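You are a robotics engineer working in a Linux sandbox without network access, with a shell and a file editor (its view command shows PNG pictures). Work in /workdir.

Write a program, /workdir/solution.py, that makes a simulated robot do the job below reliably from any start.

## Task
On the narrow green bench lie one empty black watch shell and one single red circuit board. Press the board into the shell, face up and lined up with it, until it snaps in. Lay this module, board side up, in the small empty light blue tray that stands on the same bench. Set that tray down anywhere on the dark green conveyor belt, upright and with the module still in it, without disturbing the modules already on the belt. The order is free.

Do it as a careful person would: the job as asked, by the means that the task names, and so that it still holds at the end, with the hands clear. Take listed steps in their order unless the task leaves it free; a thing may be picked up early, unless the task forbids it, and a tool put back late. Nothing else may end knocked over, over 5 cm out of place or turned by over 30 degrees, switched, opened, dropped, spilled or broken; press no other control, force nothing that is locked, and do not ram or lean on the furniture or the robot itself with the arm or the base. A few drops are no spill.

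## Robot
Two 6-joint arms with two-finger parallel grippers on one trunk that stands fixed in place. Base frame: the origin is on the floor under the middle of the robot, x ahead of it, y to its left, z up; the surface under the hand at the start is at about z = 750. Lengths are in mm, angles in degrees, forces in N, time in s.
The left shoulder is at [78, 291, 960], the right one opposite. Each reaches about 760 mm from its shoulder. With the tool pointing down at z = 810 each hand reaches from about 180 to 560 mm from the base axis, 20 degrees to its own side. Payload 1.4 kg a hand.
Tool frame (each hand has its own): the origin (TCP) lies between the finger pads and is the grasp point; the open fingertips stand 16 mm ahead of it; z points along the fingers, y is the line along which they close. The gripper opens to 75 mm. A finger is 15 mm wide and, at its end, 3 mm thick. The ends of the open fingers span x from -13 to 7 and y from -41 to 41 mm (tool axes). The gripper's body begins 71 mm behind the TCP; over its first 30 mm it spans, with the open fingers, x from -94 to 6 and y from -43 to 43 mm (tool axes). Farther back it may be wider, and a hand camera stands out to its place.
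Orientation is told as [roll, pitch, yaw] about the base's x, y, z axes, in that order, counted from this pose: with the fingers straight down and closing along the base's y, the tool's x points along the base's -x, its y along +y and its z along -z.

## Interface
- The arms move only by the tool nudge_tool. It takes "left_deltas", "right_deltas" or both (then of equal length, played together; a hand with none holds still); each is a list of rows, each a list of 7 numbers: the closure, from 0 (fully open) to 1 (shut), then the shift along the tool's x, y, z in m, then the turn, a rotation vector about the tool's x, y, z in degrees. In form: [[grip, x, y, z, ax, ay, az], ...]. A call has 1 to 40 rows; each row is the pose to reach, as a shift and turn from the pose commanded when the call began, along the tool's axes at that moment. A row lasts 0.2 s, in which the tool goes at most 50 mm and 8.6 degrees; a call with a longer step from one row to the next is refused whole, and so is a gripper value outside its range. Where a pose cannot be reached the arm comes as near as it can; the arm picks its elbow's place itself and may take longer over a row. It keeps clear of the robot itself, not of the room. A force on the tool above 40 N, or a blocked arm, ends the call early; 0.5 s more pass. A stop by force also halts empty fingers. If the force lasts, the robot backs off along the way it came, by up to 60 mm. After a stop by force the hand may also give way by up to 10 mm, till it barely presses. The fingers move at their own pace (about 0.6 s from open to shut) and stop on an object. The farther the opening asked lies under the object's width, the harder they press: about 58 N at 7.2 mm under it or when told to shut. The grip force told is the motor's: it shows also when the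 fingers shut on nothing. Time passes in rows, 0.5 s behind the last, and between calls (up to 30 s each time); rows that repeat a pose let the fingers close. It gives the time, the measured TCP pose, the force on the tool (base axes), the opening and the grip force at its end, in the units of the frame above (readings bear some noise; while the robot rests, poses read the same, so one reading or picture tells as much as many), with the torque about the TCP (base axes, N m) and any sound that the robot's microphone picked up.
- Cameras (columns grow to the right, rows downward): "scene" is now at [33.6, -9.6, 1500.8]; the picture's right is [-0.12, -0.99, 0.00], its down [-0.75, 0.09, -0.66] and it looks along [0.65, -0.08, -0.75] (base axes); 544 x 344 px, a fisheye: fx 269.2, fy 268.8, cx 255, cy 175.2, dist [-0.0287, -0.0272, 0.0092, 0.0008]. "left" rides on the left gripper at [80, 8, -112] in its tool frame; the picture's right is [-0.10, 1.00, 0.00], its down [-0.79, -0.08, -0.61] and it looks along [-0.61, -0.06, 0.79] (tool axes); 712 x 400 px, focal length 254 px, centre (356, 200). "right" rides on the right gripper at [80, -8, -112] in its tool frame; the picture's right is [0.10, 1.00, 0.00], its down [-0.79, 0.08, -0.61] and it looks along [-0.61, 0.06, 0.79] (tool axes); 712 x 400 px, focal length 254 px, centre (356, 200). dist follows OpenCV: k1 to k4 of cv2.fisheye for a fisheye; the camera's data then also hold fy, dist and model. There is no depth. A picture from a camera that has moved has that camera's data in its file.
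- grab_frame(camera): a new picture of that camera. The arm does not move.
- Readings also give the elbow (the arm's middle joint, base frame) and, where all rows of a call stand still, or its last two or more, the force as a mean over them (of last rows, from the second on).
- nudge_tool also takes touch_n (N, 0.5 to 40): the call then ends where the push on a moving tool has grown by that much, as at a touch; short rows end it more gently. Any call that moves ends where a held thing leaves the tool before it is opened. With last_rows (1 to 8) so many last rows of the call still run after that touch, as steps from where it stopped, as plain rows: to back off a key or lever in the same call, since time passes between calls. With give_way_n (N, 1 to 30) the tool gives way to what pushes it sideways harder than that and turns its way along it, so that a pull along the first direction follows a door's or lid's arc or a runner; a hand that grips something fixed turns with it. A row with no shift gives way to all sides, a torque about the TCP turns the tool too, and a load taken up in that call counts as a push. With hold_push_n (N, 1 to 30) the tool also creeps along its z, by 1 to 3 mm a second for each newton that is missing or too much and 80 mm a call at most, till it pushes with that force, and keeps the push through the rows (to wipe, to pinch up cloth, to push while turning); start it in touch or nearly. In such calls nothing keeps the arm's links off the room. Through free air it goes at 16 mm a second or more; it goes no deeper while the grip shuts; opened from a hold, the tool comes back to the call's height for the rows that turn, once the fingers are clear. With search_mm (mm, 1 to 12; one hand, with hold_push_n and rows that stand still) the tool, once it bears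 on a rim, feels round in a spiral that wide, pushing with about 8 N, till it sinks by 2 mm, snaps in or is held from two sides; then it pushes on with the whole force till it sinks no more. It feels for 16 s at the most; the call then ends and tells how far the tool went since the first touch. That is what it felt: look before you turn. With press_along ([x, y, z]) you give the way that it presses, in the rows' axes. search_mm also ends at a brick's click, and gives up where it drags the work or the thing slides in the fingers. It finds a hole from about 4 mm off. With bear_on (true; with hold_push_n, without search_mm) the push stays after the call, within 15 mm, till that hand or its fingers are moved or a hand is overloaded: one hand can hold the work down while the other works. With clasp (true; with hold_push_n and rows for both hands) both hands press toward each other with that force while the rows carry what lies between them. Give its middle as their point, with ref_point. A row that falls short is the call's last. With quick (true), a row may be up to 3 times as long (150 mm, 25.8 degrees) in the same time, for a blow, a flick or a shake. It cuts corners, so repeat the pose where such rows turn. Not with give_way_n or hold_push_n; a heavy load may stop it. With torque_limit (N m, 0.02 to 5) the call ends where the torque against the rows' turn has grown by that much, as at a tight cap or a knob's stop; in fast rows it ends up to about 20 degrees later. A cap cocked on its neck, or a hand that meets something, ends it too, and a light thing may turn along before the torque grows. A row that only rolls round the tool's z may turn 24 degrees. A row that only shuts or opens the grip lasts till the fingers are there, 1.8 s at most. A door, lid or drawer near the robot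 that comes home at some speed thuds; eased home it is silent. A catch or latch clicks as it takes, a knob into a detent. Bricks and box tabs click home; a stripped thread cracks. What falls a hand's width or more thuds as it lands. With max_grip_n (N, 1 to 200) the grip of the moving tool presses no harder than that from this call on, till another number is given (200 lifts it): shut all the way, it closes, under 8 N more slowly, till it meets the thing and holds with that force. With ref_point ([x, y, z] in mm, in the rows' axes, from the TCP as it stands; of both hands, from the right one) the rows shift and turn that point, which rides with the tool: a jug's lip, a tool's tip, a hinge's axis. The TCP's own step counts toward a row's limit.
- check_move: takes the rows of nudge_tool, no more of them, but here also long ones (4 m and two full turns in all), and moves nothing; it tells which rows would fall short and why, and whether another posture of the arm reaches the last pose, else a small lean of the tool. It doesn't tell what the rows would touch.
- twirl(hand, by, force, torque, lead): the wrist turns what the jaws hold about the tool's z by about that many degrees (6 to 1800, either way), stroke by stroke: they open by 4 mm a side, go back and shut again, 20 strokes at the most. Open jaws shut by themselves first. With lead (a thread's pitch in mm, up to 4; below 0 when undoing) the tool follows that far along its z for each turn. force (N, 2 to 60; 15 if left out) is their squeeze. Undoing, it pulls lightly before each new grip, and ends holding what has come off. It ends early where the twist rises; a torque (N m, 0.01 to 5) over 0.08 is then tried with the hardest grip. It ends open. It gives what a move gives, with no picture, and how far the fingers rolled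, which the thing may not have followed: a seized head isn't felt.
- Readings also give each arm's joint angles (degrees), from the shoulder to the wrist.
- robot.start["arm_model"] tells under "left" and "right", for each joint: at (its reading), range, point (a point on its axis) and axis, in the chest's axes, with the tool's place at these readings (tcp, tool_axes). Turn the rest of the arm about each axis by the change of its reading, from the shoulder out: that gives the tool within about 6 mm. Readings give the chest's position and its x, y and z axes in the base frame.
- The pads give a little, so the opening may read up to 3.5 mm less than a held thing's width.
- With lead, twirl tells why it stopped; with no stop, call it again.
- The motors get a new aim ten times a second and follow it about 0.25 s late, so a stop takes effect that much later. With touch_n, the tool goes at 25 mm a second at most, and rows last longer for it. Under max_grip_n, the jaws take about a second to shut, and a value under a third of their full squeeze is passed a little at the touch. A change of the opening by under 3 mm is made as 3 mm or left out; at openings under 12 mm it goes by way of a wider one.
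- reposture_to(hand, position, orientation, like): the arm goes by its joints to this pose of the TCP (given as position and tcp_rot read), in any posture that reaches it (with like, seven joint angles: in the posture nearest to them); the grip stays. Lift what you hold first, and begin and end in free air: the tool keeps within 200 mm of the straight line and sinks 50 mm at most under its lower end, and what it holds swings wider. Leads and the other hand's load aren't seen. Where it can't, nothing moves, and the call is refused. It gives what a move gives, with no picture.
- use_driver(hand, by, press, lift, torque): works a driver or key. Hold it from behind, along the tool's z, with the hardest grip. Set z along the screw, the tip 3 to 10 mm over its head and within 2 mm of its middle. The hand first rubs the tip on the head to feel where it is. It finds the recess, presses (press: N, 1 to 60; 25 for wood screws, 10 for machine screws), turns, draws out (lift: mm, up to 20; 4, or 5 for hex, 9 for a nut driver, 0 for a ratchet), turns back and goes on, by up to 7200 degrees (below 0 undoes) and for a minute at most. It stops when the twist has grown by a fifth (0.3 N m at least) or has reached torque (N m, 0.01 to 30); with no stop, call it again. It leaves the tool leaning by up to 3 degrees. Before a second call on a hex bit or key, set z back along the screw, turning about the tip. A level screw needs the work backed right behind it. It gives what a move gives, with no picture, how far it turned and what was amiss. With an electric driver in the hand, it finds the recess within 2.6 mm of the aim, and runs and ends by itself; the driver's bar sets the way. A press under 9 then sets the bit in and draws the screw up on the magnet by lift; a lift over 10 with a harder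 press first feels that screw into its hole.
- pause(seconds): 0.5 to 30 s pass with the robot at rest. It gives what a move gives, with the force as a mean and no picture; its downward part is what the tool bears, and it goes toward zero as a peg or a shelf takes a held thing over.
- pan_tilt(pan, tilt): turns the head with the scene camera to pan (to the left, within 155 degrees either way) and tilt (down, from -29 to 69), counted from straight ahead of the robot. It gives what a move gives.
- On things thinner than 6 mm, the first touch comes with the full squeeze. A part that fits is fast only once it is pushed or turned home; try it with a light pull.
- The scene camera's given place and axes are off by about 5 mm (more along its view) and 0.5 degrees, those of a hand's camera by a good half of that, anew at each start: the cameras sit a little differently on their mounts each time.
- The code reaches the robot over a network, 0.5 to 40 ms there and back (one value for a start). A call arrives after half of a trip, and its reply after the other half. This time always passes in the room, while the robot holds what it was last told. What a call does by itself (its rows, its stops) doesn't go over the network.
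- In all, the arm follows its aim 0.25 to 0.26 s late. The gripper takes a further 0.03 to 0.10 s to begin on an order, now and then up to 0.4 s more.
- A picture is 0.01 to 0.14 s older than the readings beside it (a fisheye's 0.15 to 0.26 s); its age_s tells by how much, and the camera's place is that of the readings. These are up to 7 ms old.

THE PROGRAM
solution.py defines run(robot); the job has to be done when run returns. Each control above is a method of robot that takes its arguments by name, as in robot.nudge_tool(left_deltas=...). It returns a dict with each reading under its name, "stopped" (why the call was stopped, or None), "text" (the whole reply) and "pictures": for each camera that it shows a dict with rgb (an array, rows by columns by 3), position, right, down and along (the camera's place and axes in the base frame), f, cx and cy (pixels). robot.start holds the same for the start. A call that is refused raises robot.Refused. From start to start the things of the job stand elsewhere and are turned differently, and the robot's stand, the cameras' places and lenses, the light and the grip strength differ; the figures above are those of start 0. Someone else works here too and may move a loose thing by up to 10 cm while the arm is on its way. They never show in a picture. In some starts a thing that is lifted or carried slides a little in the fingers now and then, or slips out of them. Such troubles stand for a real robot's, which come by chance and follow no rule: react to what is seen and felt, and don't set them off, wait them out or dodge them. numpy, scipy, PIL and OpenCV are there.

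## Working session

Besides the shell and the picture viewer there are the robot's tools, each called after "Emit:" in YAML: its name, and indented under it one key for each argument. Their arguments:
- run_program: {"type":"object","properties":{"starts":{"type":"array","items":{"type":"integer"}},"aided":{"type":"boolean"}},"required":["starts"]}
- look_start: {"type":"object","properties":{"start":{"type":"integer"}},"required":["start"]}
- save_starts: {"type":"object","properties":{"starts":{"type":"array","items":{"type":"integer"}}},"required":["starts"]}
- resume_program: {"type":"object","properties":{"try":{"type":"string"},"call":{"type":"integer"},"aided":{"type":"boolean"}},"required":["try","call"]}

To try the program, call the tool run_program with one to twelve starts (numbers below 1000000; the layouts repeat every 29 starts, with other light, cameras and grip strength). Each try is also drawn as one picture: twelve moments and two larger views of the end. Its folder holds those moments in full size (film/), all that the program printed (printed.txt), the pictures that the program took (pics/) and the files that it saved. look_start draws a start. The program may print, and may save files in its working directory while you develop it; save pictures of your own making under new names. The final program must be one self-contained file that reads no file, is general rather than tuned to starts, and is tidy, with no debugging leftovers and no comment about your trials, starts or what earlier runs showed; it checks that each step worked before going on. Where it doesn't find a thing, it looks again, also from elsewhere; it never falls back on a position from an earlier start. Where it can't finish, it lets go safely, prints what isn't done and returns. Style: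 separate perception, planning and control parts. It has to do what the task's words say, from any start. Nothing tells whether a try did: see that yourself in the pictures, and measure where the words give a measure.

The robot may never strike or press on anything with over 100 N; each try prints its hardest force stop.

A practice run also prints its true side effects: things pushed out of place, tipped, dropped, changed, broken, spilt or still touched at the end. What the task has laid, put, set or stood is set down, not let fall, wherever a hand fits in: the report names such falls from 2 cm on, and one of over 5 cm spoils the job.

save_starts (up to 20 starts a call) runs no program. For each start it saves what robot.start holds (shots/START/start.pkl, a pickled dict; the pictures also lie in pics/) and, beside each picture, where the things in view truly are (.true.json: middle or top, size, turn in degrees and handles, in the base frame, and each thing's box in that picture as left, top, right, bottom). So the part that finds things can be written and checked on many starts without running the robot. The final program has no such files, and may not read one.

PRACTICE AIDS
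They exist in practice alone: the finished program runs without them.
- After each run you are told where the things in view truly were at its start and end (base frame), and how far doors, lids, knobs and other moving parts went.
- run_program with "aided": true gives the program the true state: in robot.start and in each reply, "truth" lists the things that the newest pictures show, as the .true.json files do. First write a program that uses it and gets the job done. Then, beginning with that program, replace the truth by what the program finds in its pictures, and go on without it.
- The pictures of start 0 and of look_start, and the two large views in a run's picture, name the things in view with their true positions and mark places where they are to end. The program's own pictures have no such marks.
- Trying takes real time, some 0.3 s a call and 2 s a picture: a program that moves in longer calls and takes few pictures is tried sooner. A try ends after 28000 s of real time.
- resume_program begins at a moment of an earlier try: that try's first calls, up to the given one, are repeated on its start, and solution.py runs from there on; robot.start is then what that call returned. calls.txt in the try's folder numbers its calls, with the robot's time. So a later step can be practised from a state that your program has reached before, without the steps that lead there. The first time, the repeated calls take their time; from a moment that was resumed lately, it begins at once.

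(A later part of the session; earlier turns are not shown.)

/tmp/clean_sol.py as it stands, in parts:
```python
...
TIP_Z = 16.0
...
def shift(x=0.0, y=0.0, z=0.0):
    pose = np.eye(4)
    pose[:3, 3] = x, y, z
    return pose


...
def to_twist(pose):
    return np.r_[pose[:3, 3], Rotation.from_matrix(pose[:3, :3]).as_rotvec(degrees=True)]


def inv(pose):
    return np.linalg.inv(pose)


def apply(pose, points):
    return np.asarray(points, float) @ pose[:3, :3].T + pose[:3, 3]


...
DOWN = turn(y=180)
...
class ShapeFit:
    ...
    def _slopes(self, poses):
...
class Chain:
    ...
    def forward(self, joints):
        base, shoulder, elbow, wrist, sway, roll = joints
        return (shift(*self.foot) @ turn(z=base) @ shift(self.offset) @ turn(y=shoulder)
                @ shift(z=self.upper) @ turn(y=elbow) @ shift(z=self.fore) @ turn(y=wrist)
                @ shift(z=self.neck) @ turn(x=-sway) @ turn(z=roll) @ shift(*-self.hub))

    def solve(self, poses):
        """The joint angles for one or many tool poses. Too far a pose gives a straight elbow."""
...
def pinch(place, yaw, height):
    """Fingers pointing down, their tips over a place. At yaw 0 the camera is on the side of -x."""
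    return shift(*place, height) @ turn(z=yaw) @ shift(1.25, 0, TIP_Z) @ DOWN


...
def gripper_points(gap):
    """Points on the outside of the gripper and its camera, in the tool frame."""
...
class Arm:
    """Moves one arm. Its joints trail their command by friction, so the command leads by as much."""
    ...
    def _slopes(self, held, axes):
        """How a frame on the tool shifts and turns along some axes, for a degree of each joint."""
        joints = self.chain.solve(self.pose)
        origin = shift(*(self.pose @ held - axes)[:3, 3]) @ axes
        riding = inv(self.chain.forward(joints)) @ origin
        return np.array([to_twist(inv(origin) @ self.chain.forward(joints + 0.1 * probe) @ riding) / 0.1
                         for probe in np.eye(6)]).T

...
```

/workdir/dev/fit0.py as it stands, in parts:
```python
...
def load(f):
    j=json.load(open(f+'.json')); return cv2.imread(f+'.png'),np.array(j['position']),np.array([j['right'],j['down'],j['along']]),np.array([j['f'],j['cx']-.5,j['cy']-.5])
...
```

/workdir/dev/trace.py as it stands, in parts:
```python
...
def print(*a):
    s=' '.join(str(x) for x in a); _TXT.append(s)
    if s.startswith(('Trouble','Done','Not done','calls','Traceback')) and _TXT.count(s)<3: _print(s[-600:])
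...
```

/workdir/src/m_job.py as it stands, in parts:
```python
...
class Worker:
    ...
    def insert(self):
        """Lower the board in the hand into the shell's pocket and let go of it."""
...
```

```bash
cd /workdir; cat dev/replay.py; cat dev/calls.py; cat dev/trace.py; cat q.sh p.sh mk.sh; ls runs | tr '\n' ' '
```

```text
import sys,pickle,cv2,numpy as np,glob
sys.path.insert(0,'/workdir'); sys.path.insert(0,'/workdir/dev')
import importlib.util
src=''.join(open(f).read() for f in sorted(glob.glob('/workdir/src/[a-y]_*.py')))
open('/tmp/clean_sol.py','w').write(src); sys.path.insert(0,'/tmp')
from clean_sol import *
from calls import picture_of
np.set_printoptions(precision=2,suppress=True,linewidth=220)
SH={'shell':SHELL,'board':BOARD,'module':MODULE,'tray':TRAY}
def entries(run):
    for n,name,blob,prior,res,doubt in pickle.load(open(f'/workdir/runs/{run}/log.pkl','rb')):
        yield n,name,blob,prior,res,doubt
def photo_of(run,n,blob):
    pose,focal,centre,free=pickle.loads(blob)
    rgb=cv2.imread(picture_of(run,n))[...,::-1].copy()
    return Photo(rgb,pose,focal,centre,None,np.unpackbits(free)[:rgb.shape[0]*rgb.shape[1]].reshape(rgb.shape[:2])>0)
def overlay(ph,shape,poses,sc=2,box=None,cols=((0,255,255),(0,0,255),(255,0,255))):
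    im=cv2.resize(ph.rgb[...,::-1].copy(),None,fx=sc,fy=sc,interpolation=cv2.INTER_CUBIC)
    m=cv2.resize(ph.free.astype(np.uint8),None,fx=sc,fy=sc,interpolation=cv2.INTER_NEAREST)
    im[m==0]=im[m==0]//2+np.array([60,0,60],np.uint8)
    for pose,c in zip(poses,cols):
        for mat,pts,role in shape:
            if mat in('wall','rim','pcb','cell','lip','tray side','tray floor'):
                p=(ph.project(apply(pose,pts))+.5)*sc-.5
                cv2.polylines(im,[cv2.convexHull(np.round(np.clip(p,-5000,5000)*16).astype(np.int32))],True,c,1,cv2.LINE_AA,4)
    if box: im=im[box[1]*sc:box[3]*sc,box[0]*sc:box[2]*sc]
    return im
def sheet(ims,cols):
    while len(ims)%cols: ims.append(ims[0]*0)
    cv2.imwrite('/workdir/pics/o.png',np.vstack([np.hstack(ims[i:i+cols]) for i in range(0,len(ims),cols)]))
# calls.py RUN cam n1 n2 ... : crop pictures by my call numbers (k-th grab_frame)
import sys,glob,cv2,numpy as np
def picture_of(run,n):
    L=[l.split() for l in open(f'/workdir/runs/{run}/calls.txt')]
    k=sum(1 for l in L[:n] if 'grab_frame' in l)
    fs=[f for f in sorted(glob.glob(f'/workdir/runs/{run}/pics/*.png')) if not f.split('/')[-1].startswith('000')]
    return fs[k-1]
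if __name__=='__main__':
    cols,sc=int(sys.argv[1]),float(sys.argv[2]); x0,y0,x1,y1=map(int,sys.argv[3].split(',')); ims=[]
    for a in sys.argv[4:]:
        if '_start' in a: run=a; continue
        f=picture_of(run,int(a)); im=cv2.imread(f)[y0:y1,x0:x1]; im=cv2.resize(im,None,fx=sc,fy=sc,interpolation=cv2.INTER_CUBIC)
        cv2.putText(im,run[9:]+':'+a,(3,14),0,.5,(0,255,255)); ims.append(im)
    H=max(i.shape[0] for i in ims); W=max(i.shape[1] for i in ims)
    ims=[np.pad(i,((0,H-i.shape[0]),(0,W-i.shape[1]),(0,0))) for i in ims]
    while len(ims)%cols: ims.append(ims[0]*0)
    cv2.imwrite('/workdir/pics/o.png',np.vstack([np.hstack(ims[i:i+cols]) for i in range(0,len(ims),cols)]))


# ---- dev tracing (not part of the final program)
import pickle as _pk, time as _tm, traceback as _tb
np.set_printoptions(precision=2,suppress=True,linewidth=220)
_W=[]; _LOG=[]; _R=None; _TXT=[]; _print=print
def print(*a):
    s=' '.join(str(x) for x in a); _TXT.append(s)
    if s.startswith(('Trouble','Done','Not done','calls','Traceback')) and _TXT.count(s)<3: _print(s[-600:])
def _d(T): return '(%.1f,%.1f,%.1f t%.1f,%.1f y%.1f)'%(*T[:3,3],*(T[:2,2]*57.3),yaw_of(T))
class _Spy:
    def __init__(s,robot): s.robot=robot; s.start=s.last=robot.start; s.n=0; s.Refused=robot.Refused; s.seen={}
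    def __getattr__(s,name):
        def f(**kw):
            r=getattr(s.robot,name)(**kw); s.n+=1
            if name=='grab_frame':
                for t in r.get('truth',[]):
                    if 'centre' in t and ('glued' in t['name'] or 'light blue' in t['name']): s.seen[t['name'][-6:]]=t
            else:
                s.last=r
                extra=[l for l in r['text'].split('\n') if not l.startswith(('t:','left_','right_','chest','head','stops so','right joints allow','left joints allow'))]
                if extra: print('   !!',s.n,name,extra)
            return r
        return f
    def tr(s): return ' '.join('%s%s/%d/%d'%(k[-3:],[int(v) for v in t['centre']],t['yaw'],t['tilt']) for k,t in s.seen.items())
def _wrap(owner,name,before=None,after=None):
    f=globals()[name] if owner is None else getattr(owner,name)
    def g(*a,**k):
        if before: before(*a,**k)
        r=f(*a,**k)
        if after: after(r,*a,**k)
        return r
    if owner is None: globals()[name]=g
    else: setattr(owner,name,g)
def _sn(sh): return {id(SHELL):'shell',id(BOARD):'board',id(MODULE):'module',id(TRAY):'tray'}.get(id(sh),'?')
def _ref(r,ph,sh,pose,doubt,*a,**k):
    _LOG.append((_R.n,_sn(sh),_pk.dumps((ph.pose,ph.focal,ph.centre,np.packbits(ph.free))),pose,r,doubt))
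    if not _trk[0]: print('    fit',_R.n,_sn(sh),_d(r),'moved',to_twist(inv(pose)@r).round(1))
_trk=[0]
_wrap(Worker,'track',before=lambda *a:_trk.__setitem__(0,1),after=lambda *a:_trk.__setitem__(0,0))
_wrap(None,'refine',after=_ref)
_wrap(None,'search',after=lambda r,ph,sh,*a,**k:print('    search',_R.n,'hand' if ph.dist is None else 'head',_sn(sh),_d(r[0]),'l%.2f'%r[1]))
_wrap(None,'slide_tray',after=lambda r,*a:print('    slide',_R.n,_d(r[0]),'%.2f'%r[1]))
def _st(r,ph,sh,d):
    _ref.m=r[1]
    _LOG.append((_R.n,'studs',_pk.dumps((ph.pose,ph.focal,ph.centre,np.packbits(ph.free))),sh,r[0],d))
    if not _trk[0]: print('    studs',_R.n,r[1],to_twist(inv(sh)@r[0]).round(1))
_wrap(None,'fit_studs',after=_st)
_wrap(None,'fit_mount',after=lambda r,s,m:print('    mount',None if r is None else (r-m)[:3,3]))
_seat=is_seated; _lastoff=[None]
def is_seated(o,*a):
    if o is not _lastoff[0]: print('      off',_R.n,o,'n%.2g'%getattr(_ref,'m',0),'up%.1f'%_W[0].arm.held_up)
    _lastoff[0]=o; return _seat(o,*a)
for _n in ('survey','pick','set_down','insert','lower_into','press','lay_in_tray','recover','carry'):
    _wrap(Worker,_n,before=lambda s,*a,_n=_n:print('>>',_R.n,'t%.0f'%_R.last['t'],_n,*[x.name if isinstance(x,Thing) else x if isinstance(x,str) else '%s %s c%.2f'%(x.hand,_d(x.goal),x.cost) if isinstance(x,Plan) else '' for x in a],_R.tr() if _n!='lower_into' else ''))
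_wrap(Planner,'route',after=lambda r,s,h,a,b,*x:print('    route',h,_d(b),len(r[0]),'e%.0f'%r[1]) if r[1]<14 else None)
_wrap(Worker,'is_holding',after=lambda r,s:None if r else print('    not holding',s.arm.gap))
_wrap(Arm,'grip',after=lambda r,s,g,*a:print('    shut',_R.n,s.gap) if g==0 else None)
_wrap(Arm,'touch_down',before=lambda s,m:setattr(s,'_z',s.pose[2,3]),after=lambda r,s,m:print('    touch',r,'%.1f'%(s._z-s.pose[2,3]),s._read('force')))
_wrap(Arm,'_ramp',after=lambda r,s,*a,**k:print('    push',s.pose[:3,3],s._read('force')) if s.gap<3 else None)
def _lg(s):
    if 'truth' in _R.start and s.load:
        _R.grab_frame(camera=s.arm.hand); print('    release',s.load.name,_R.tr())
_wrap(Worker,'let_go',before=_lg)
def run(robot):
    global _R
    _R=_Spy(robot); t0=_tm.process_time()
    try: j=Job(_R); _W[:]=[j.worker]; j.work()
    except Exception: print(_tb.format_exc())
    finally: print('calls',_R.n,'t',_R.last['t'],'cpu %.0f'%(_tm.process_time()-t0)); _pk.dump(_LOG,open('log.pkl','wb')); open('trace.txt','w').write('\n'.join(_TXT)+'\n')
#!/bin/bash
# q.sh PREFIX [pattern] : key lines of all starts of a run
for d in /workdir/runs/$1*; do echo "== $(basename $d)"; grep -E "${2:-off|touch|studs|Trouble|route|!!|mount|lower_into|not holding}" $d/trace.txt | grep -v "heard: snap" | sed 's/  */ /g' | cut -c1-${3:-130}; done
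#!/bin/bash
# p.sh RUN_start : compact log
grep -vE "^    search .* head .* l0\.[89]|^    fit .*(board|shell|module) " /workdir/runs/$1/trace.txt | cut -c1-${2:-170}
#!/bin/bash
cd /workdir; if [ "$1" = final ]; then cat src/[a-y]_*.py > solution.py; else cat src/[a-y]_*.py dev/trace.py $2 > solution.py; fi; python3 -c "import solution"
002_start1 004_start0 005_start0 006_start12 007_start12 008_start10 009_start10 010_start10 011_start10 012_start10 012_start26 012_start3 013_start26 014_start0 014_start1 014_start12 014_start13 014_start14 014_start18 014_start19 014_start22 014_start23 014_start27 014_start3 014_start7 015_start17 016_start17 017_start17 018_start17 019_start14 019_start2 019_start23 019_start3 020_start1 020_start14 020_start2 020_start3 021_start0 021_start10 021_start11 021_start12 021_start4 021_start5 021_start6 021_start7 021_start8 021_start9 022_start13 022_start15 022_start16 022_start18 022_start19 022_start20 022_start21 022_start22 022_start24 022_start25 022_start26 022_start27 023_start12 023_start17 023_start20 023_start22 023_start23 023_start49 023_start6 023_start8 024_start100 024_start101 024_start102 024_start103 024_start104 024_start105 024_start106 024_start107 024_start108 024_start109 024_start110 024_start111 025_start10 025_start104 025_start106 025_start108 025_start21 025_start4 026_start104 027_start104 028_start1 028_start2 028_start3 028_start5 028_start7 028_start9 
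```

```bash
cd /workdir; for d in runs/02[1-8]*; do awk -v d=$(basename $d) '/>> .* press/{p=1} p&&/ off /{print d, $0; p=0}' $d/trace.txt; done | sed 's/  */ /g' | awk '{print}' | cut -c1-100; python3 dev/calls.py 3 2 200,60,520,330 028_start5 102 178 254 361 387 414
```

```text
021_start0 off 108 [-0.05 -0.13 2.21 1.34 0.79 0.59] n2 up4.2
021_start10 off 84 [-0.9 -0.09 3.58 0.24 1.08 -0.75] n3 up5.0
021_start11 off 110 [-0.4 -0. 2.34 0.76 0.49 -0.2 ] n3 up5.0
021_start12 off 129 [-0.8 -0.18 2.8 1.13 0.88 -0.37] n2 up4.0
021_start4 off 64 [-1.71 -0.28 5.37 -0.11 1.38 0.29] n2 up6.8
021_start4 off 144 [-1.12 -0.16 3.72 -0.14 1.87 -0.16] n2 up5.4
021_start5 off 93 [ 0.15 -0.96 3.08 -2.66 -0.03 -0.13] n4 up2.8
021_start6 off 109 [-1.08 -0.25 4.02 0.98 1.44 0.57] n2 up4.3
021_start7 off 103 [ 0.81 -1.66 5.63 -4.77 1.65 1.71] n3 up2.9
021_start7 off 198 [ 0.61 -1.21 4.15 -2.22 1.1 -0. ] n3 up1.5
021_start8 off 58 [-0.68 -0.32 2.88 0.03 -0.2 -0.69] n3 up3.2
021_start9 off 214 [-0.7 0.03 3.58 0.03 1.78 0.5 ] n3 up4.3
022_start13 off 61 [ 0.11 -0.1 2. -1.34 -0.12 0.64] n2 up4.7
022_start15 off 65 [-0.11 0.16 2. 0.07 0.67 0.05] n1 up-4.6
022_start16 off 126 [-0.15 0.13 2. 0.24 1.09 1.05] n3 up5.9
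022_start18 off 70 [-0.21 0.25 2. 0.59 -0.32 -3.02] n4 up3.0
022_start19 off 98 [ 0.1 0.28 2. 1.09 -0.07 2.36] n2 up4.4
022_start21 off 130 [-0.36 -0.11 2. 1.25 -1.13 -1.36] n3 up3.2
022_start22 off 106 [-0.27 0.16 2. 1.35 1.74 0.62] n2 up5.5
022_start24 off 113 [ 0.04 -0.05 2. 1.16 1.61 0.38] n1 up4.3
022_start25 off 67 [-0.4 -0.03 2. 0.83 0.92 -0.32] n3 up4.6
022_start26 off 56 [ 0.69 0.15 2. -0.41 0.75 -0.33] n3 up5.9
022_start27 off 85 [ 0.09 -0.21 2. 1.36 0.13 -0.29] n3 up4.8
023_start12 off 94 [ 0.26 -0.19 2. -0.38 -1.92 1.83] n2 up3.9
023_start17 off 76 [ 0.05 -0.02 2. 0.26 1.06 -0.32] n3 up3.8
023_start20 off 92 [ 0.03 -0.02 2. -0.24 -0.44 0.18] n2 up3.4
023_start22 off 87 [-0.3 -0.24 2. 0.43 0.7 0.13] n2 up5.0
023_start23 off 92 [-0.27 -0.17 2. -0.54 0.12 -0.07] n3 up3.5
023_start49 off 139 [-0.4 0.18 2. 0.44 0.7 0.13] n3 up2.4
023_start6 off 160 [-0.29 0. 2. -0.28 0.17 -0.54] n4 up3.4
023_start8 off 68 [-0.19 -0.01 2. 0.99 -1.16 0. ] n3 up4.6
024_start100 off 61 [ 0.51 0.13 2. -0.33 0.61 1.07] n2 up3.9
024_start101 off 87 [ 0.13 0.16 2. -0.67 1.54 0.77] n1 up5.4
024_start102 off 59 [-0.4 0.16 2. 0.82 0.16 0.09] n1 up3.5
024_start103 off 115 [-0.22 0. 2. -0.16 -0.4 0.23] n2 up5.2
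024_start104 off 57 [-0.05 0.35 2. 0.06 0.93 -0.06] n3 up4.5
024_start105 off 85 [ 0.22 0.09 1.84 -0.39 -1.23 -1.82] n4 up3.2
024_start106 off 123 [0.23 0.13 2. 0.49 0.12 0.16] n2 up6.5
024_start107 off 84 [-0.17 -0.19 2. -0.17 -0.63 -0.59] n2 up4.1
024_start108 off 87 [-0.04 0.11 2. 0.94 0.71 0.3 ] n2 up4.8
024_start109 off 134 [0.12 0.04 2.15 0.34 1.44 0.08] n3 up5.1
024_start110 off 154 [-0.27 0.43 1.14 -0.16 1.08 0.11] n1 up6.0
024_start111 off 91 [ 0.14 0.11 2. 0.08 1.17 -0.06] n3 up5.7
025_start10 off 93 [ 0.3 -0.05 2. 0.09 0.64 0.05] n2 up4.6
025_start104 off 60 [-0.31 -0.17 2.14 -0.75 1.47 -0.08] n3 up5.2
025_start106 off 107 [ 0.12 0.19 2. -0.51 0.95 0.69] n3 up6.2
025_start108 off 91 [-0.09 -0.09 2. 1.28 0.41 -0.11] n2 up5.0
025_start21 off 102 [0.21 0.32 2. 1.88 0.74 0. ] n3 up3.2
025_start4 off 59 [ 0.16 -0.02 2.24 -0.14 2.63 0.3 ] n3 up2.8
028_start1 off 104 [ 0.18 0.07 2. -0.83 -0.15 1.26] n3 up5.5
028_start2 off 95 [-0.49 -0.05 3.24 -2.92 3.27 -0.07] n2 up4.3
028_start3 off 95 [-0.03 -0.12 2. 0.89 -1.35 -0.16] n3 up4.0
028_start5 off 102 [-0.17 0.32 2.24 -7.47 0.65 -0.04] n2 up3.1
028_start5 off 178 [-1.11 -0.43 5.16 -0.08 3.85 0.25] n2 up3.7
028_start5 off 254 [ 0.19 0.35 2.36 -7.86 0.24 -0.74] n2 up4.4
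028_start5 off 361 [-0.29 -0.1 2.06 -0.18 2.31 0.55] n2 up4.3
028_start5 off 387 [-0.48 -0.41 2.48 0.34 2.3 0.65] n2 up2.3
028_start5 off 414 [-0.26 -0.49 2. -1.58 0.31 -0.25] n2 up1.5
028_start7 off 118 [-0.16 -0.38 2. -0.46 0.1 -0.58] n0 up3.7
028_start9 off 99 [-1.26 2.73 4.05 3.25 2.95 -1.46] n2 up3.1
028_start9 off 178 [ 0.18 -0.14 2. 0.41 0.23 -0.51] n2 up3.4
```

View /workdir/pics/o.png

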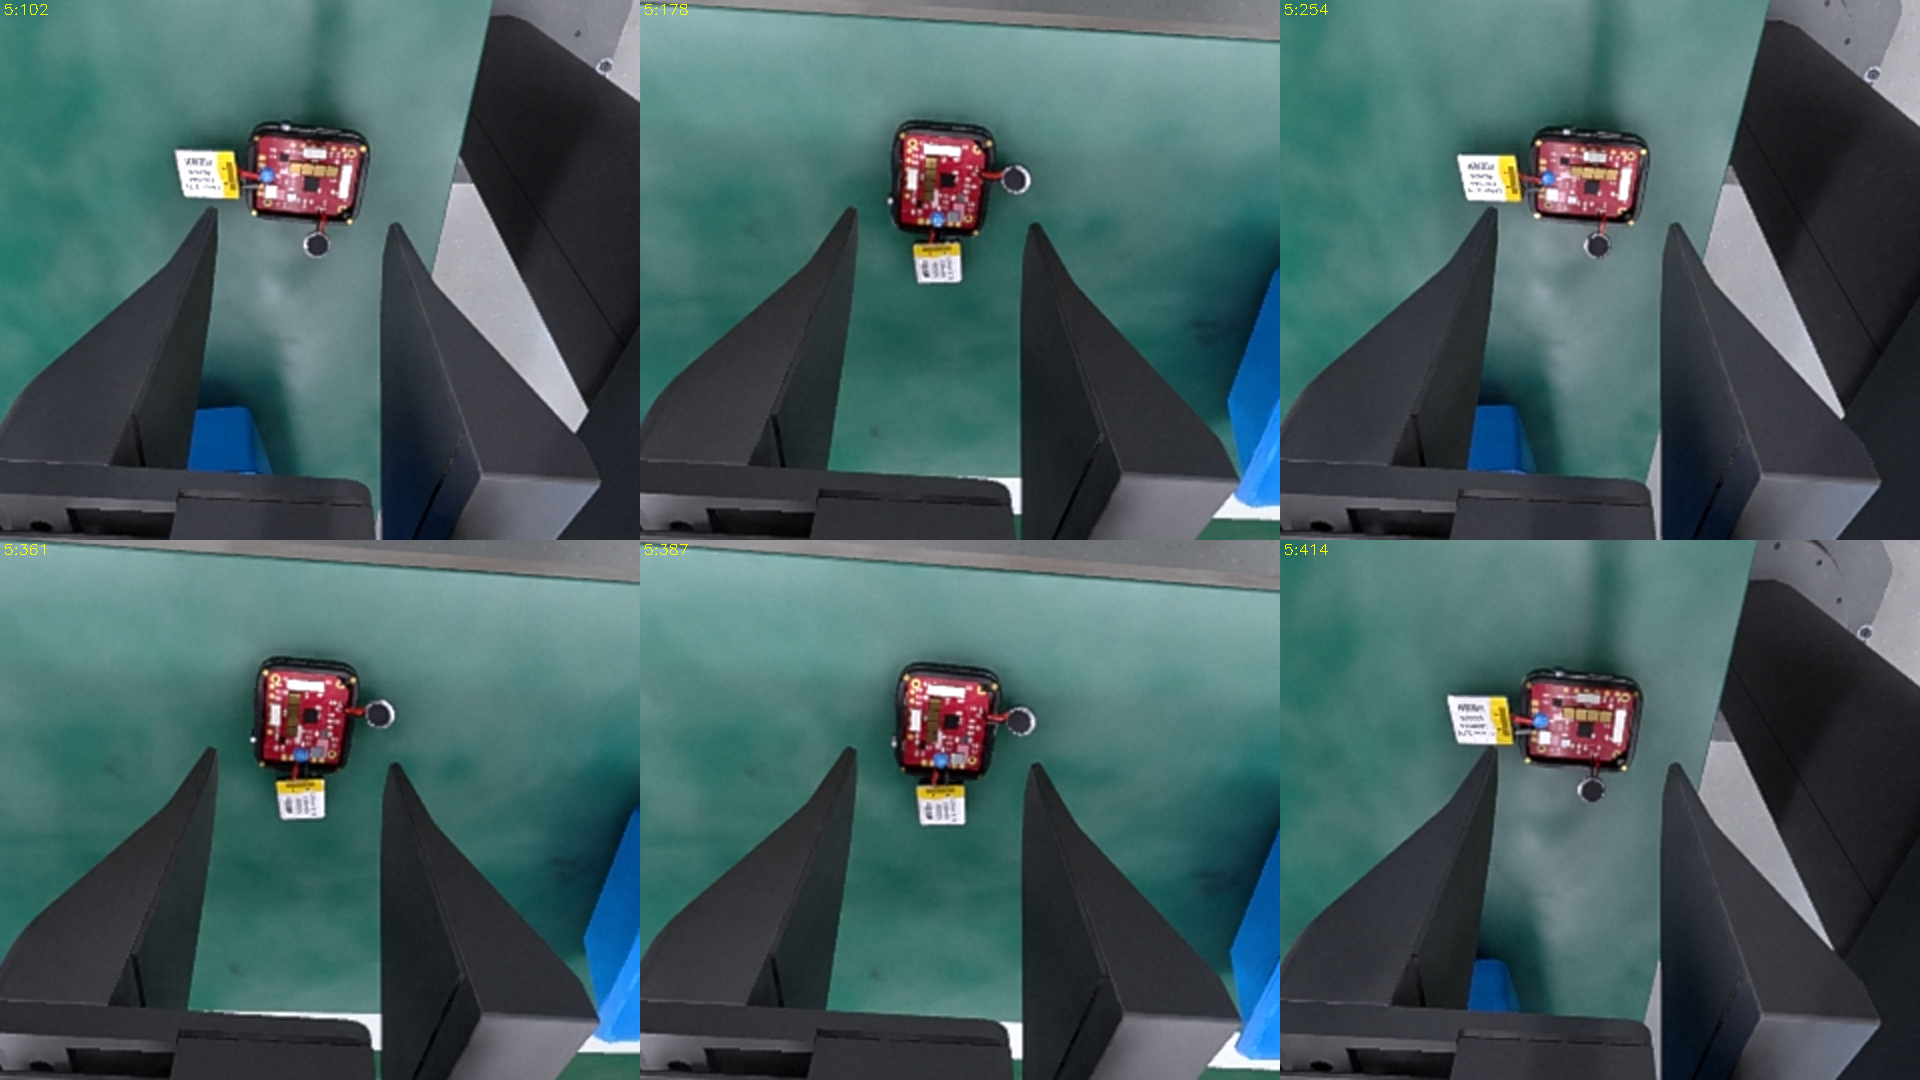

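```bash
cd /workdir; awk '/>> 430 t401 pick/{p=1} p{print} /shut 468/{exit}' runs/028_start5/trace.txt | cut -c1-170; python3 dev/calls.py 3 1.6 160,40,560,360 028_start5 444 447 449 451 465 467; grep -c "did not get round" runs/02*/trace.txt | grep -v ":0"; cat src/f_chain.py
```

```text
>> 430 t401 pick module left  ule[261, -159, 755]/-2/0 ray[321, 50, 774]/99/0 ard[274, -153, 758]/-2/0
    route right (200.0,-460.0,960.0 t0.0,-0.0 y150.0) 24 e-2
    mount [0.68 1.86 0.83]
    route left (287.4,-155.7,798.9 t-2.2,-0.5 y8.2) 31 e9
    search 444 hand module (243.1,-178.7,750.0 t0.0,0.0 y0.0) l0.82
    fit 444 module (244.8,-178.2,752.1 t2.2,6.8 y-2.0) moved [ 1.7  0.5  2.1 -6.9  2.1 -1.9]
    fit 447 module (245.3,-178.8,755.5 t1.9,6.1 y-1.9) moved [ 0.4 -1.   3.3  0.7 -0.3  0.1]
    fit 449 module (244.8,-177.2,752.1 t1.9,5.9 y-1.8) moved [-0.5  2.  -3.2  0.2 -0.   0.1]
    fit 451 module (243.9,-176.9,752.0 t1.9,5.7 y-2.0) moved [-0.8  0.3 -0.1  0.2  0.1 -0.2]
Trouble: the fingers did not get round the module
>> 451 t428 recover  ule[261, -160, 755]/-2/0 ray[321, 50, 774]/99/0 ard[274, -153, 757]/-2/0
>> 451 t428 survey ule[261, -160, 755]/-2/0 ray[321, 50, 774]/99/0 ard[274, -153, 757]/-2/0
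    route left (200.0,460.0,960.0 t0.0,0.0 y-150.0) 38 e3
    search 455 head tray (308.0,53.8,750.0 t0.0,0.0 y-80.0) l0.96
    search 455 head tray (312.7,50.8,750.0 t0.0,0.0 y-80.0) l0.97
    search 455 head module (253.6,-157.5,750.0 t0.0,0.0 y0.0) l0.95
    search 455 head module (329.1,38.3,754.0 t0.0,0.0 y90.0) l0.42
    route left (312.6,73.2,792.9 t0.9,-2.1 y108.2) 19 e12
>> 455 t439 lay_in_tray left (320.2,40.3,754.0 t0.0,0.0 y100.0) c0.60 ule[261, -160, 755]/-2/0 ray[321, 50, 774]/99/0 ard[274, -153, 757]/-2/0
>> 455 t439 pick module left  ule[261, -160, 755]/-2/0 ray[321, 50, 774]/99/0 ard[274, -153, 757]/-2/0
    route left (287.4,-155.7,798.9 t-2.2,-0.5 y8.2) 38 e9
    search 460 hand module (244.4,-177.4,750.0 t0.0,0.0 y0.0) l0.81
    fit 460 module (245.2,-177.4,752.5 t2.3,4.9 y-1.9) moved [ 0.8 -0.1  2.5 -4.9  2.2 -1.8]
    fit 463 module (244.3,-177.8,753.1 t2.0,5.1 y-1.7) moved [-0.9 -0.5  0.5 -0.2 -0.3  0.1]
    fit 465 module (244.2,-176.6,751.3 t2.0,5.0 y-1.5) moved [-0.1  1.4 -1.6  0.1  0.   0.2]
    fit 467 module (243.6,-176.2,750.9 t2.1,4.9 y-1.6) moved [-0.6  0.4 -0.4  0.1  0.1 -0. ]
    shut 468 16.2
runs/021_start7/trace.txt:1
runs/021_start8/trace.txt:3
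runs/022_start22/trace.txt:1
runs/024_start108/trace.txt:1
runs/028_start5/trace.txt:1
runs/028_start9/trace.txt:1


# --------------------------------------------------------------------------------------
# Planning: kinematics
# --------------------------------------------------------------------------------------

class Chain:
    """Closed-form kinematics of one arm.

    The joints are: the turn of the arm's plane, the shoulder, the elbow, the wrist's pitch,
    its sway out of the plane and the tool's roll. A pitch is counted forward from straight up.
    """

    def __init__(self, model, chest):
        foot, shoulder, _, elbow, wrist, sway, _ = np.array(model["point"]) + chest
        tool = shift(*(np.array(model["tcp"]) + chest))
        tool[:3, :3] = np.array(model["tool_axes"]).T
        axis = np.array(model["axis"][5])
        hub = sway + axis * ((wrist - sway) @ axis)
        self.foot = np.r_[foot[:2], shoulder[2]]
        self.offset = norm((shoulder - foot)[:2])
        self.upper, self.fore, self.neck = norm(elbow - shoulder), norm(wrist - elbow), norm(hub - wrist)
        self.hub = apply(inv(tool), hub)
        bend = np.degrees(np.arccos((elbow - shoulder) @ (wrist - elbow) / self.upper / self.fore))
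        crank = model["at"][3] - bend
        self.limits = np.array([(-90, 90), model["range"][1], np.array(model["range"][3]) - crank,
                                np.array(model["range"][4]) + crank, (-88, 88), model["range"][6]])

    def forward(self, joints):
        base, shoulder, elbow, wrist, sway, roll = joints
        return (shift(*self.foot) @ turn(z=base) @ shift(self.offset) @ turn(y=shoulder)
                @ shift(z=self.upper) @ turn(y=elbow) @ shift(z=self.fore) @ turn(y=wrist)
                @ shift(z=self.neck) @ turn(x=-sway) @ turn(z=roll) @ shift(*-self.hub))

    def solve(self, poses):
        """The joint angles for one or many tool poses. Too far a pose gives a straight elbow."""
        x, z = poses[..., :3, 0], poses[..., :3, 2]
        hub = poses[..., :3, :3] @ self.hub + poses[..., :3, 3] - self.foot
        base = np.arctan2(hub[..., 1], hub[..., 0])
        out = np.stack([np.cos(base), np.sin(base), 0 * base], -1)
        pitch = np.arctan2((z * out).sum(-1), z[..., 2]) % (2 * np.pi)
        sway = np.arcsin(np.clip(np.cross(out, z)[..., 2], -1, 1))
        pivot = out * np.cos(pitch)[..., None] - np.multiply.outer(np.sin(pitch), [0, 0, 1])
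        roll = np.arctan2((np.cross(pivot, x) * z).sum(-1), (pivot * x).sum(-1))
        ahead = (hub * out).sum(-1) - self.offset - self.neck * np.sin(pitch)
        above = hub[..., 2] - self.neck * np.cos(pitch)
        cosine = (ahead ** 2 + above ** 2 - self.upper ** 2 - self.fore ** 2) / (2 * self.upper * self.fore)
        elbow = np.arccos(np.clip(cosine, -1, 1))
        shoulder = np.arctan2(ahead, above) - np.arctan2(self.fore * np.sin(elbow),
                                                         self.upper + self.fore * np.cos(elbow))
        return np.degrees(np.stack([base, shoulder, elbow, pitch - shoulder - elbow, sway, roll], -1))

    def links(self, joints):
        """The places of shoulder, elbow, wrist and hub, and the axis of the sway."""
        angles = np.radians(joints)
        base, pitches = angles[..., :1], np.cumsum(angles[..., 1:4], -1)
        out = np.concatenate([np.cos(base), np.sin(base), 0 * base], -1)

        def heading(pitch):
            return out * np.sin(pitch)[..., None] + np.multiply.outer(np.cos(pitch), [0, 0, 1])

        places = [self.foot + self.offset * out]
        for index, length in enumerate((self.upper, self.fore, self.neck)):
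            places.append(places[-1] + length * heading(pitches[..., index]))
        return places + [heading(pitches[..., 2] - np.pi / 2)]

    def slack(self, joints):
        """How many degrees the joint that is nearest to a limit has left."""
        return np.minimum(joints - self.limits[:, 0], self.limits[:, 1] - joints).min(-1)

    def line(self, start, goal, step, angle=6.0):
        """Poses along a straight line, turned by way of the joints, so that none passes a limit."""
        first, last = self.solve(start), self.solve(goal)
        change = last - first
        sweep = abs(change[0] - change[5]) + abs(change[1:4].sum()) + abs(change[4])
        count = int(np.ceil(max(norm(goal[:3, 3] - start[:3, 3]) / step, sweep / min(angle, step), 1)))
        poses = []
        for share in np.arange(1, count) / count:
            poses.append(self.forward(first + share * change))
            poses[-1][:3, 3] = start[:3, 3] + share * (goal[:3, 3] - start[:3, 3])
        return poses + [goal]
```

View /workdir/pics/o.png

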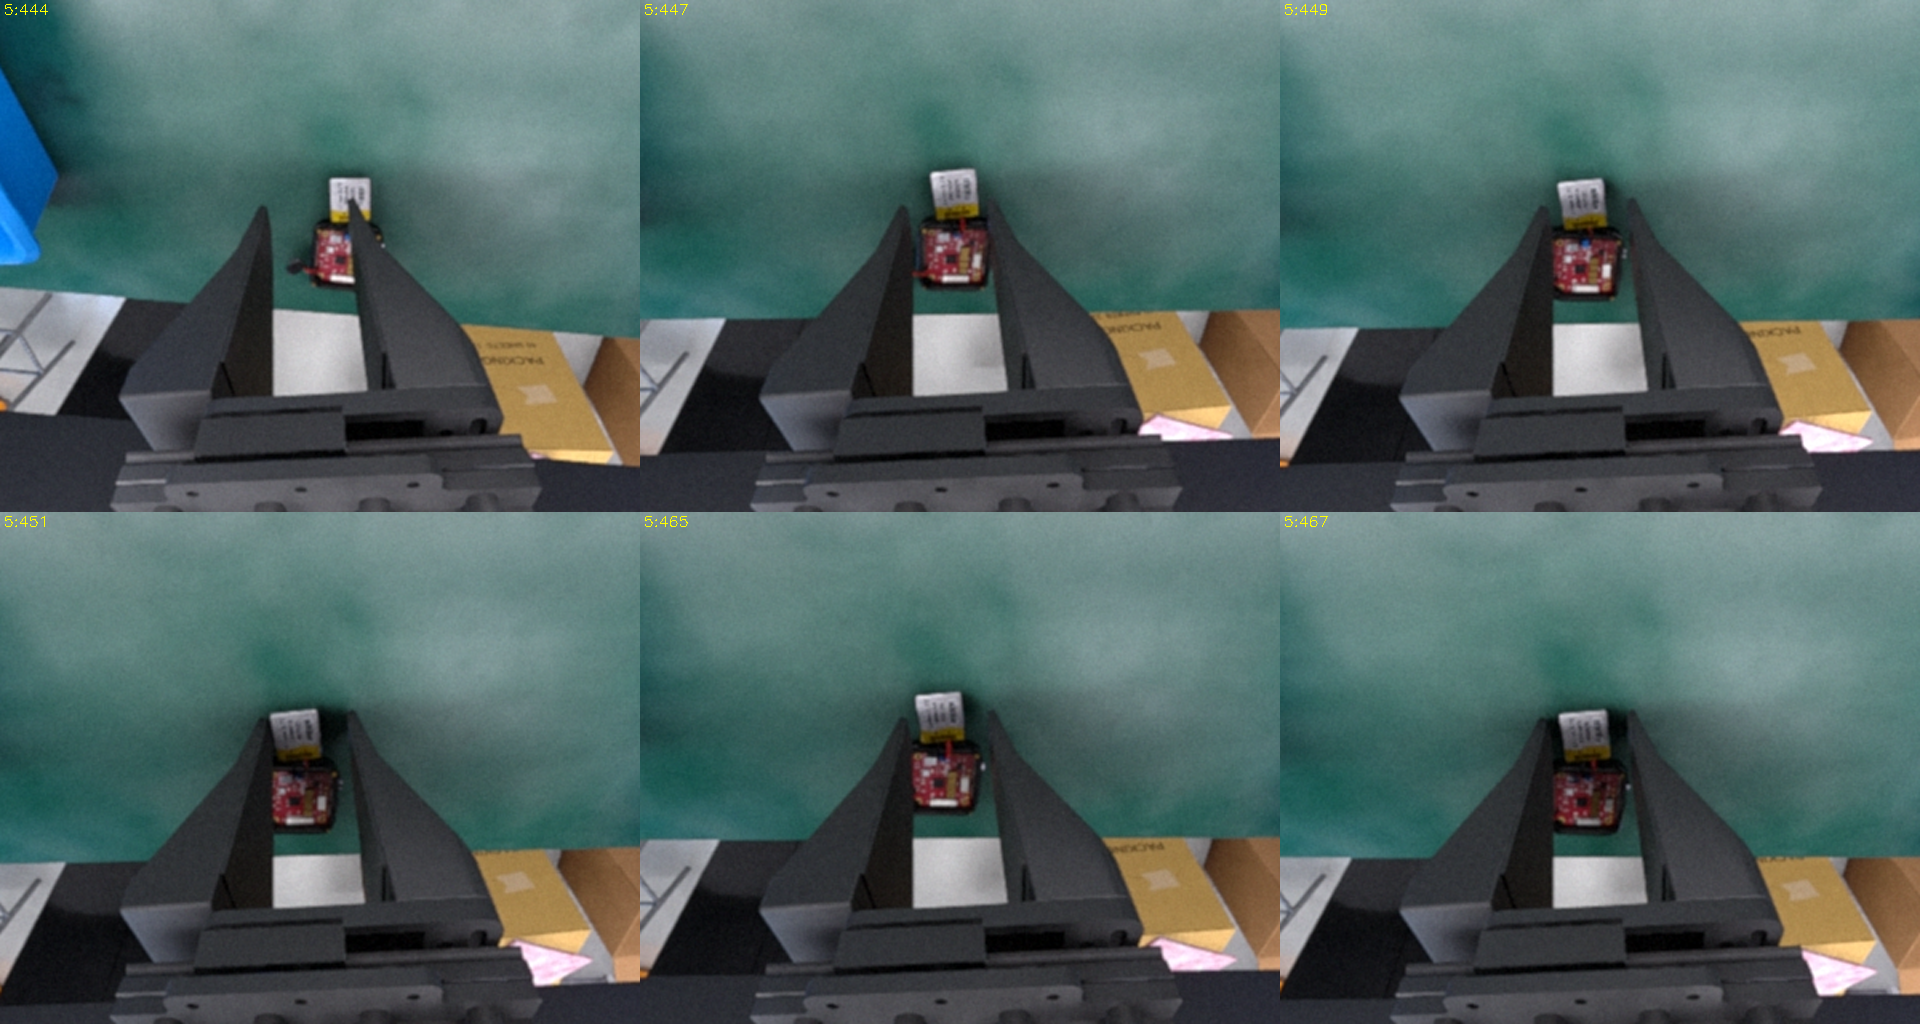

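```bash
cd /workdir; python3 dev/calls.py 4 1.5 200,60,520,330 028_start5 501 504 508 511 553 662 679 697; grep -c "not holding" runs/0{19,20,21,22,23,24,25}*/trace.txt | grep -v ":0"; grep -B3 -A2 "not holding" runs/0{21,22,23,24,25}*/trace.txt | cut -c1-200 | sed 's/runs.//; s/.trace.txt//' | grep -E "release|Trouble"
```

```text
runs/021_start9/trace.txt:1
runs/022_start15/trace.txt:1
runs/022_start19/trace.txt:1
runs/023_start6/trace.txt:1
runs/024_start106/trace.txt:1
runs/024_start110/trace.txt:1
runs/025_start104/trace.txt:1
021_start9-Trouble: stopped in row 6 (right hand): the held thing left the tool; the commanded pose is now the measured one
021_start9-    release board ule[320, -88, 755]/27/0 ray[370, 152, 774]/65/0 ard[399, -163, 754]/72/3
022_start15-Trouble: stopped in row 7 (left hand): the held thing left the tool; the commanded pose is now the measured one
022_start15-    release module ule[334, -17, 755]/20/0 ray[415, 105, 774]/162/0 ard[344, -6, 757]/21/0
022_start19-Trouble: stopped in row 4 (left hand): the held thing left the tool; the commanded pose is now the measured one
022_start19-    release module ule[332, 53, 755]/-35/0 ray[419, 184, 774]/98/0 ard[348, 52, 757]/-34/0
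023_start6-Trouble: stopped in row 6 (left hand): the held thing left the tool; the commanded pose is now the measured one
023_start6-    release module ule[278, -66, 755]/22/0 ray[336, 160, 774]/99/0 ard[288, -54, 757]/22/0
024_start106-Trouble: stopped in row 3 (left hand): the held thing left the tool; the commanded pose is now the measured one
024_start106-    release module ule[329, 40, 755]/-30/0 ray[406, 252, 774]/97/0 ard[344, 40, 757]/-30/0
024_start110-Trouble: stopped in row 3 (left hand): the held thing left the tool; the commanded pose is now the measured one
024_start110-    release module ule[320, 33, 755]/-28/0 ray[367, 244, 774]/92/0 ard[335, 33, 757]/-28/0
025_start104-Trouble: stopped in row 3 (left hand): the held thing left the tool; the commanded pose is now the measured one
025_start104-    release module ule[297, -28, 755]/-2/0 ray[344, 224, 774]/16/0 ard[311, -21, 757]/-2/0
```

View /workdir/pics/o.png

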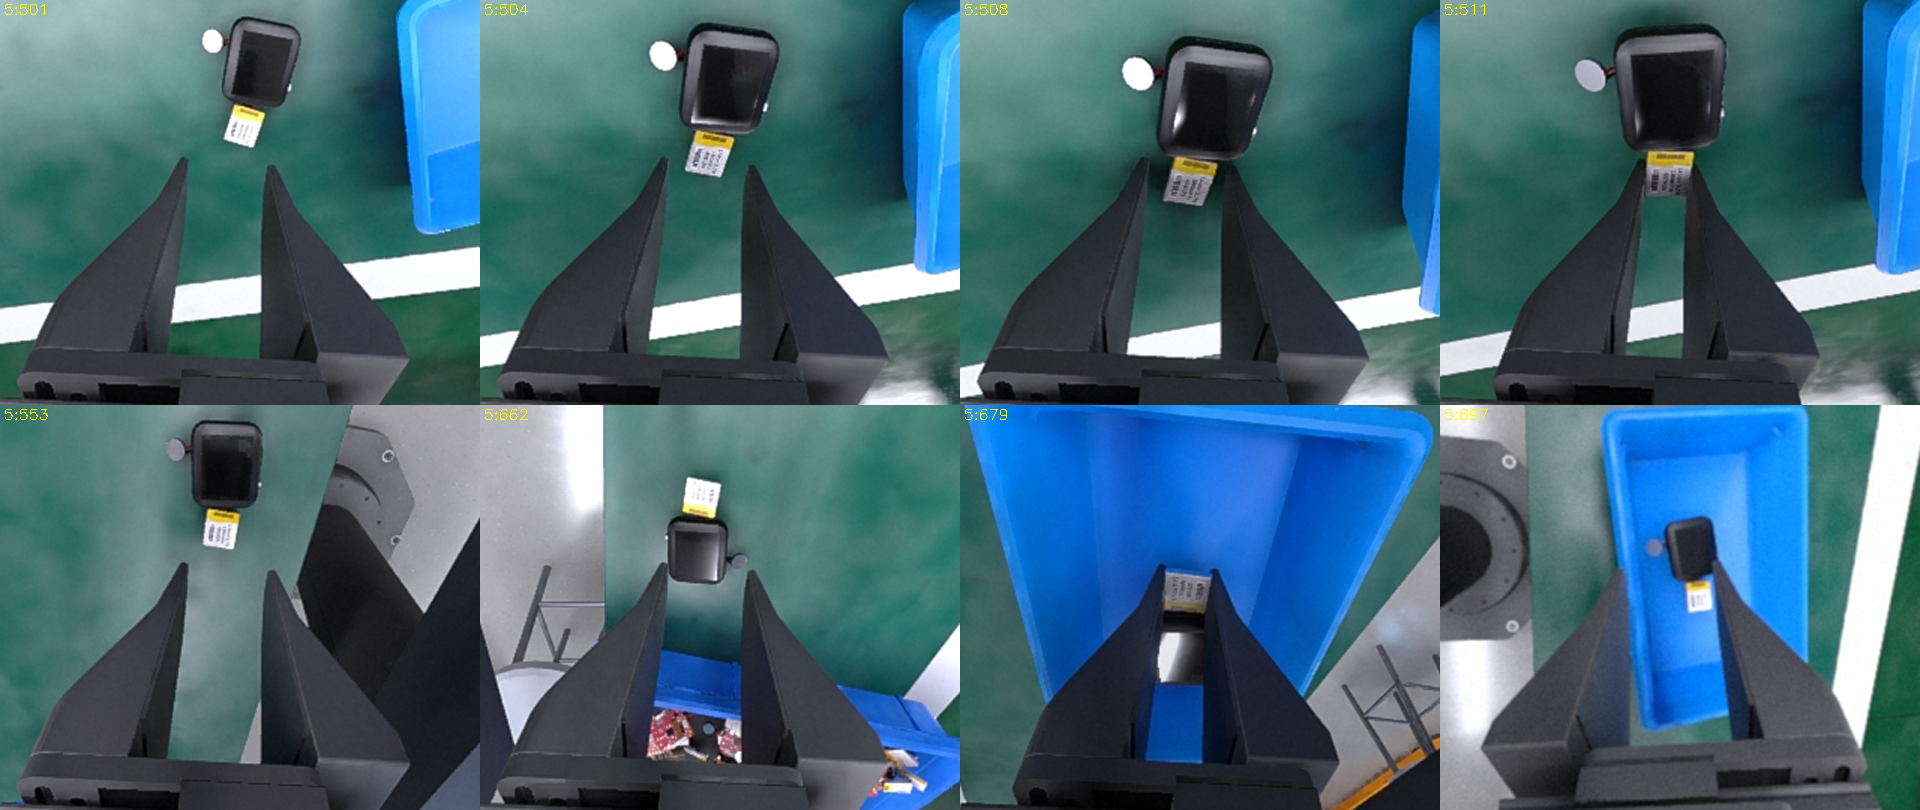

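```bash
cd /workdir; export OMP_NUM_THREADS=1; cat dev/ed.py; cat > /tmp/t.py <<'E'
import sys,pickle; sys.path.insert(0,'/workdir/dev')
from replay import *
st=pickle.load(open('/workdir/shots/5/start.pkl','rb'))
class R: start=st
arm=Arm(R,'right')
for x,y,yaw in((262,-158,0),(262,-158,90),(330,-158,0),(420,-100,0),(300,0,0)):
    tool=shift(x,y,750)@pinch((0,0),yaw,7)
    st['right_position']=tool[:3,3]; st['right_tcp_rot']=Rotation.from_matrix((tool@inv(DOWN))[:3,:3]).as_euler('xyz',degrees=True)
    per=-arm._slopes(shift(z=TIP_Z),np.eye(4))[2]/arm.STIFFNESS
    j=arm.chain.solve(tool)
    for F in(18,27,33):
        c=arm.chain.forward(j+F*per); print(x,y,yaw,F,(c-tool)[:3,3],to_twist(inv(tool)@c)[3:],apply(c,gripper_points(0)).min(0))
E
python3 /tmp/t.py; grep -h -B1 "heard: snap" runs/02[2-8]*/trace.txt | grep push | awk '{print $NF}' | tr -d ']' | sort -n | tr '\n' ' '
```

```text
def sub(f,a,b):
    f='/workdir/src/'+f if '/' not in f else f
    s=open(f).read(); assert s.count(a)==1,(f,s.count(a),a); open(f,'w').write(s.replace(a,b))
def between(f,a,b,new):
    f='/workdir/src/'+f if '/' not in f else f
    s=open(f).read(); assert s.count(a)==1,(f,s.count(a),a); i=s.index(a); j=s.index(b,i+1) if b else len(s); open(f,'w').write(s[:i]+new+s[j:])
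262 -158 0 18 [ -1.75  -8.64 -18.23] [ 2.27 -0.62 -0.01] [ 155.41 -223.63  738.62]
262 -158 0 27 [ -3.03 -13.21 -27.  ] [ 3.4  -0.94 -0.03] [ 153.6  -226.66  729.79]
262 -158 0 33 [ -4.03 -16.34 -32.71] [ 4.16 -1.14 -0.04] [ 152.25 -228.75  724.04]
262 -158 90 18 [-13.86   0.33 -18.13] [-3.34 -1.42  0.04] [ 192.61 -263.86  738.6 ]
262 -158 90 27 [-21.15   0.2  -26.66] [-5.02 -2.13  0.1 ] [ 187.61 -265.19  729.96]
262 -158 90 33 [-26.14   0.   -32.15] [-6.13 -2.6   0.14] [ 184.17 -266.18  724.41]
330 -158 0 18 [ -6.08  -8.73 -26.07] [ 2.28  0.49 -0.02] [ 221.02 -223.7   730.82]
330 -158 0 27 [ -9.88 -13.44 -38.66] [ 3.43  0.74 -0.05] [ 217.63 -226.86  718.18]
330 -158 0 33 [-12.68 -16.71 -46.88] [ 4.19  0.9  -0.08] [ 215.1  -229.08  709.93]
420 -100 0 18 [-12.41 -12.69 -45.02] [ 3.3   2.12 -0.06] [ 307.54 -168.27  711.73]
420 -100 0 27 [-20.35 -19.9  -66.71] [ 4.95  3.18 -0.13] [ 301.45 -173.21  689.94]
420 -100 0 33 [-26.26 -25.01 -80.83] [ 6.05  3.88 -0.2 ] [ 296.77 -176.78  675.77]
300 0 0 18 [ -6.54 -20.88 -39.3 ] [ 5.08  0.27 -0.11] [190.1  -74.02 717.55]
300 0 0 27 [-10.87 -32.48 -57.89] [ 7.61  0.4  -0.25] [185.91 -82.04 698.93]
300 0 0 33 [-14.14 -40.61 -69.85] [ 9.3   0.49 -0.37] [182.71 -87.74 686.98]
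13.0 14.1 14.2 14.5 14.5 14.6 14.7 14.7 14.8 14.8 14.8 15.0 15.1 15.2 15.2 15.2 15.2 15.4 15.7 16.1 16.1 16.1 16.6 16.6 16.7 17.1 17.1 17.2 17.3 17.4 17.5 17.6 17.7 18.1 18.2 18.2 18.2 18.3 18.4 18.6 18.7 19.4 20.7 
```

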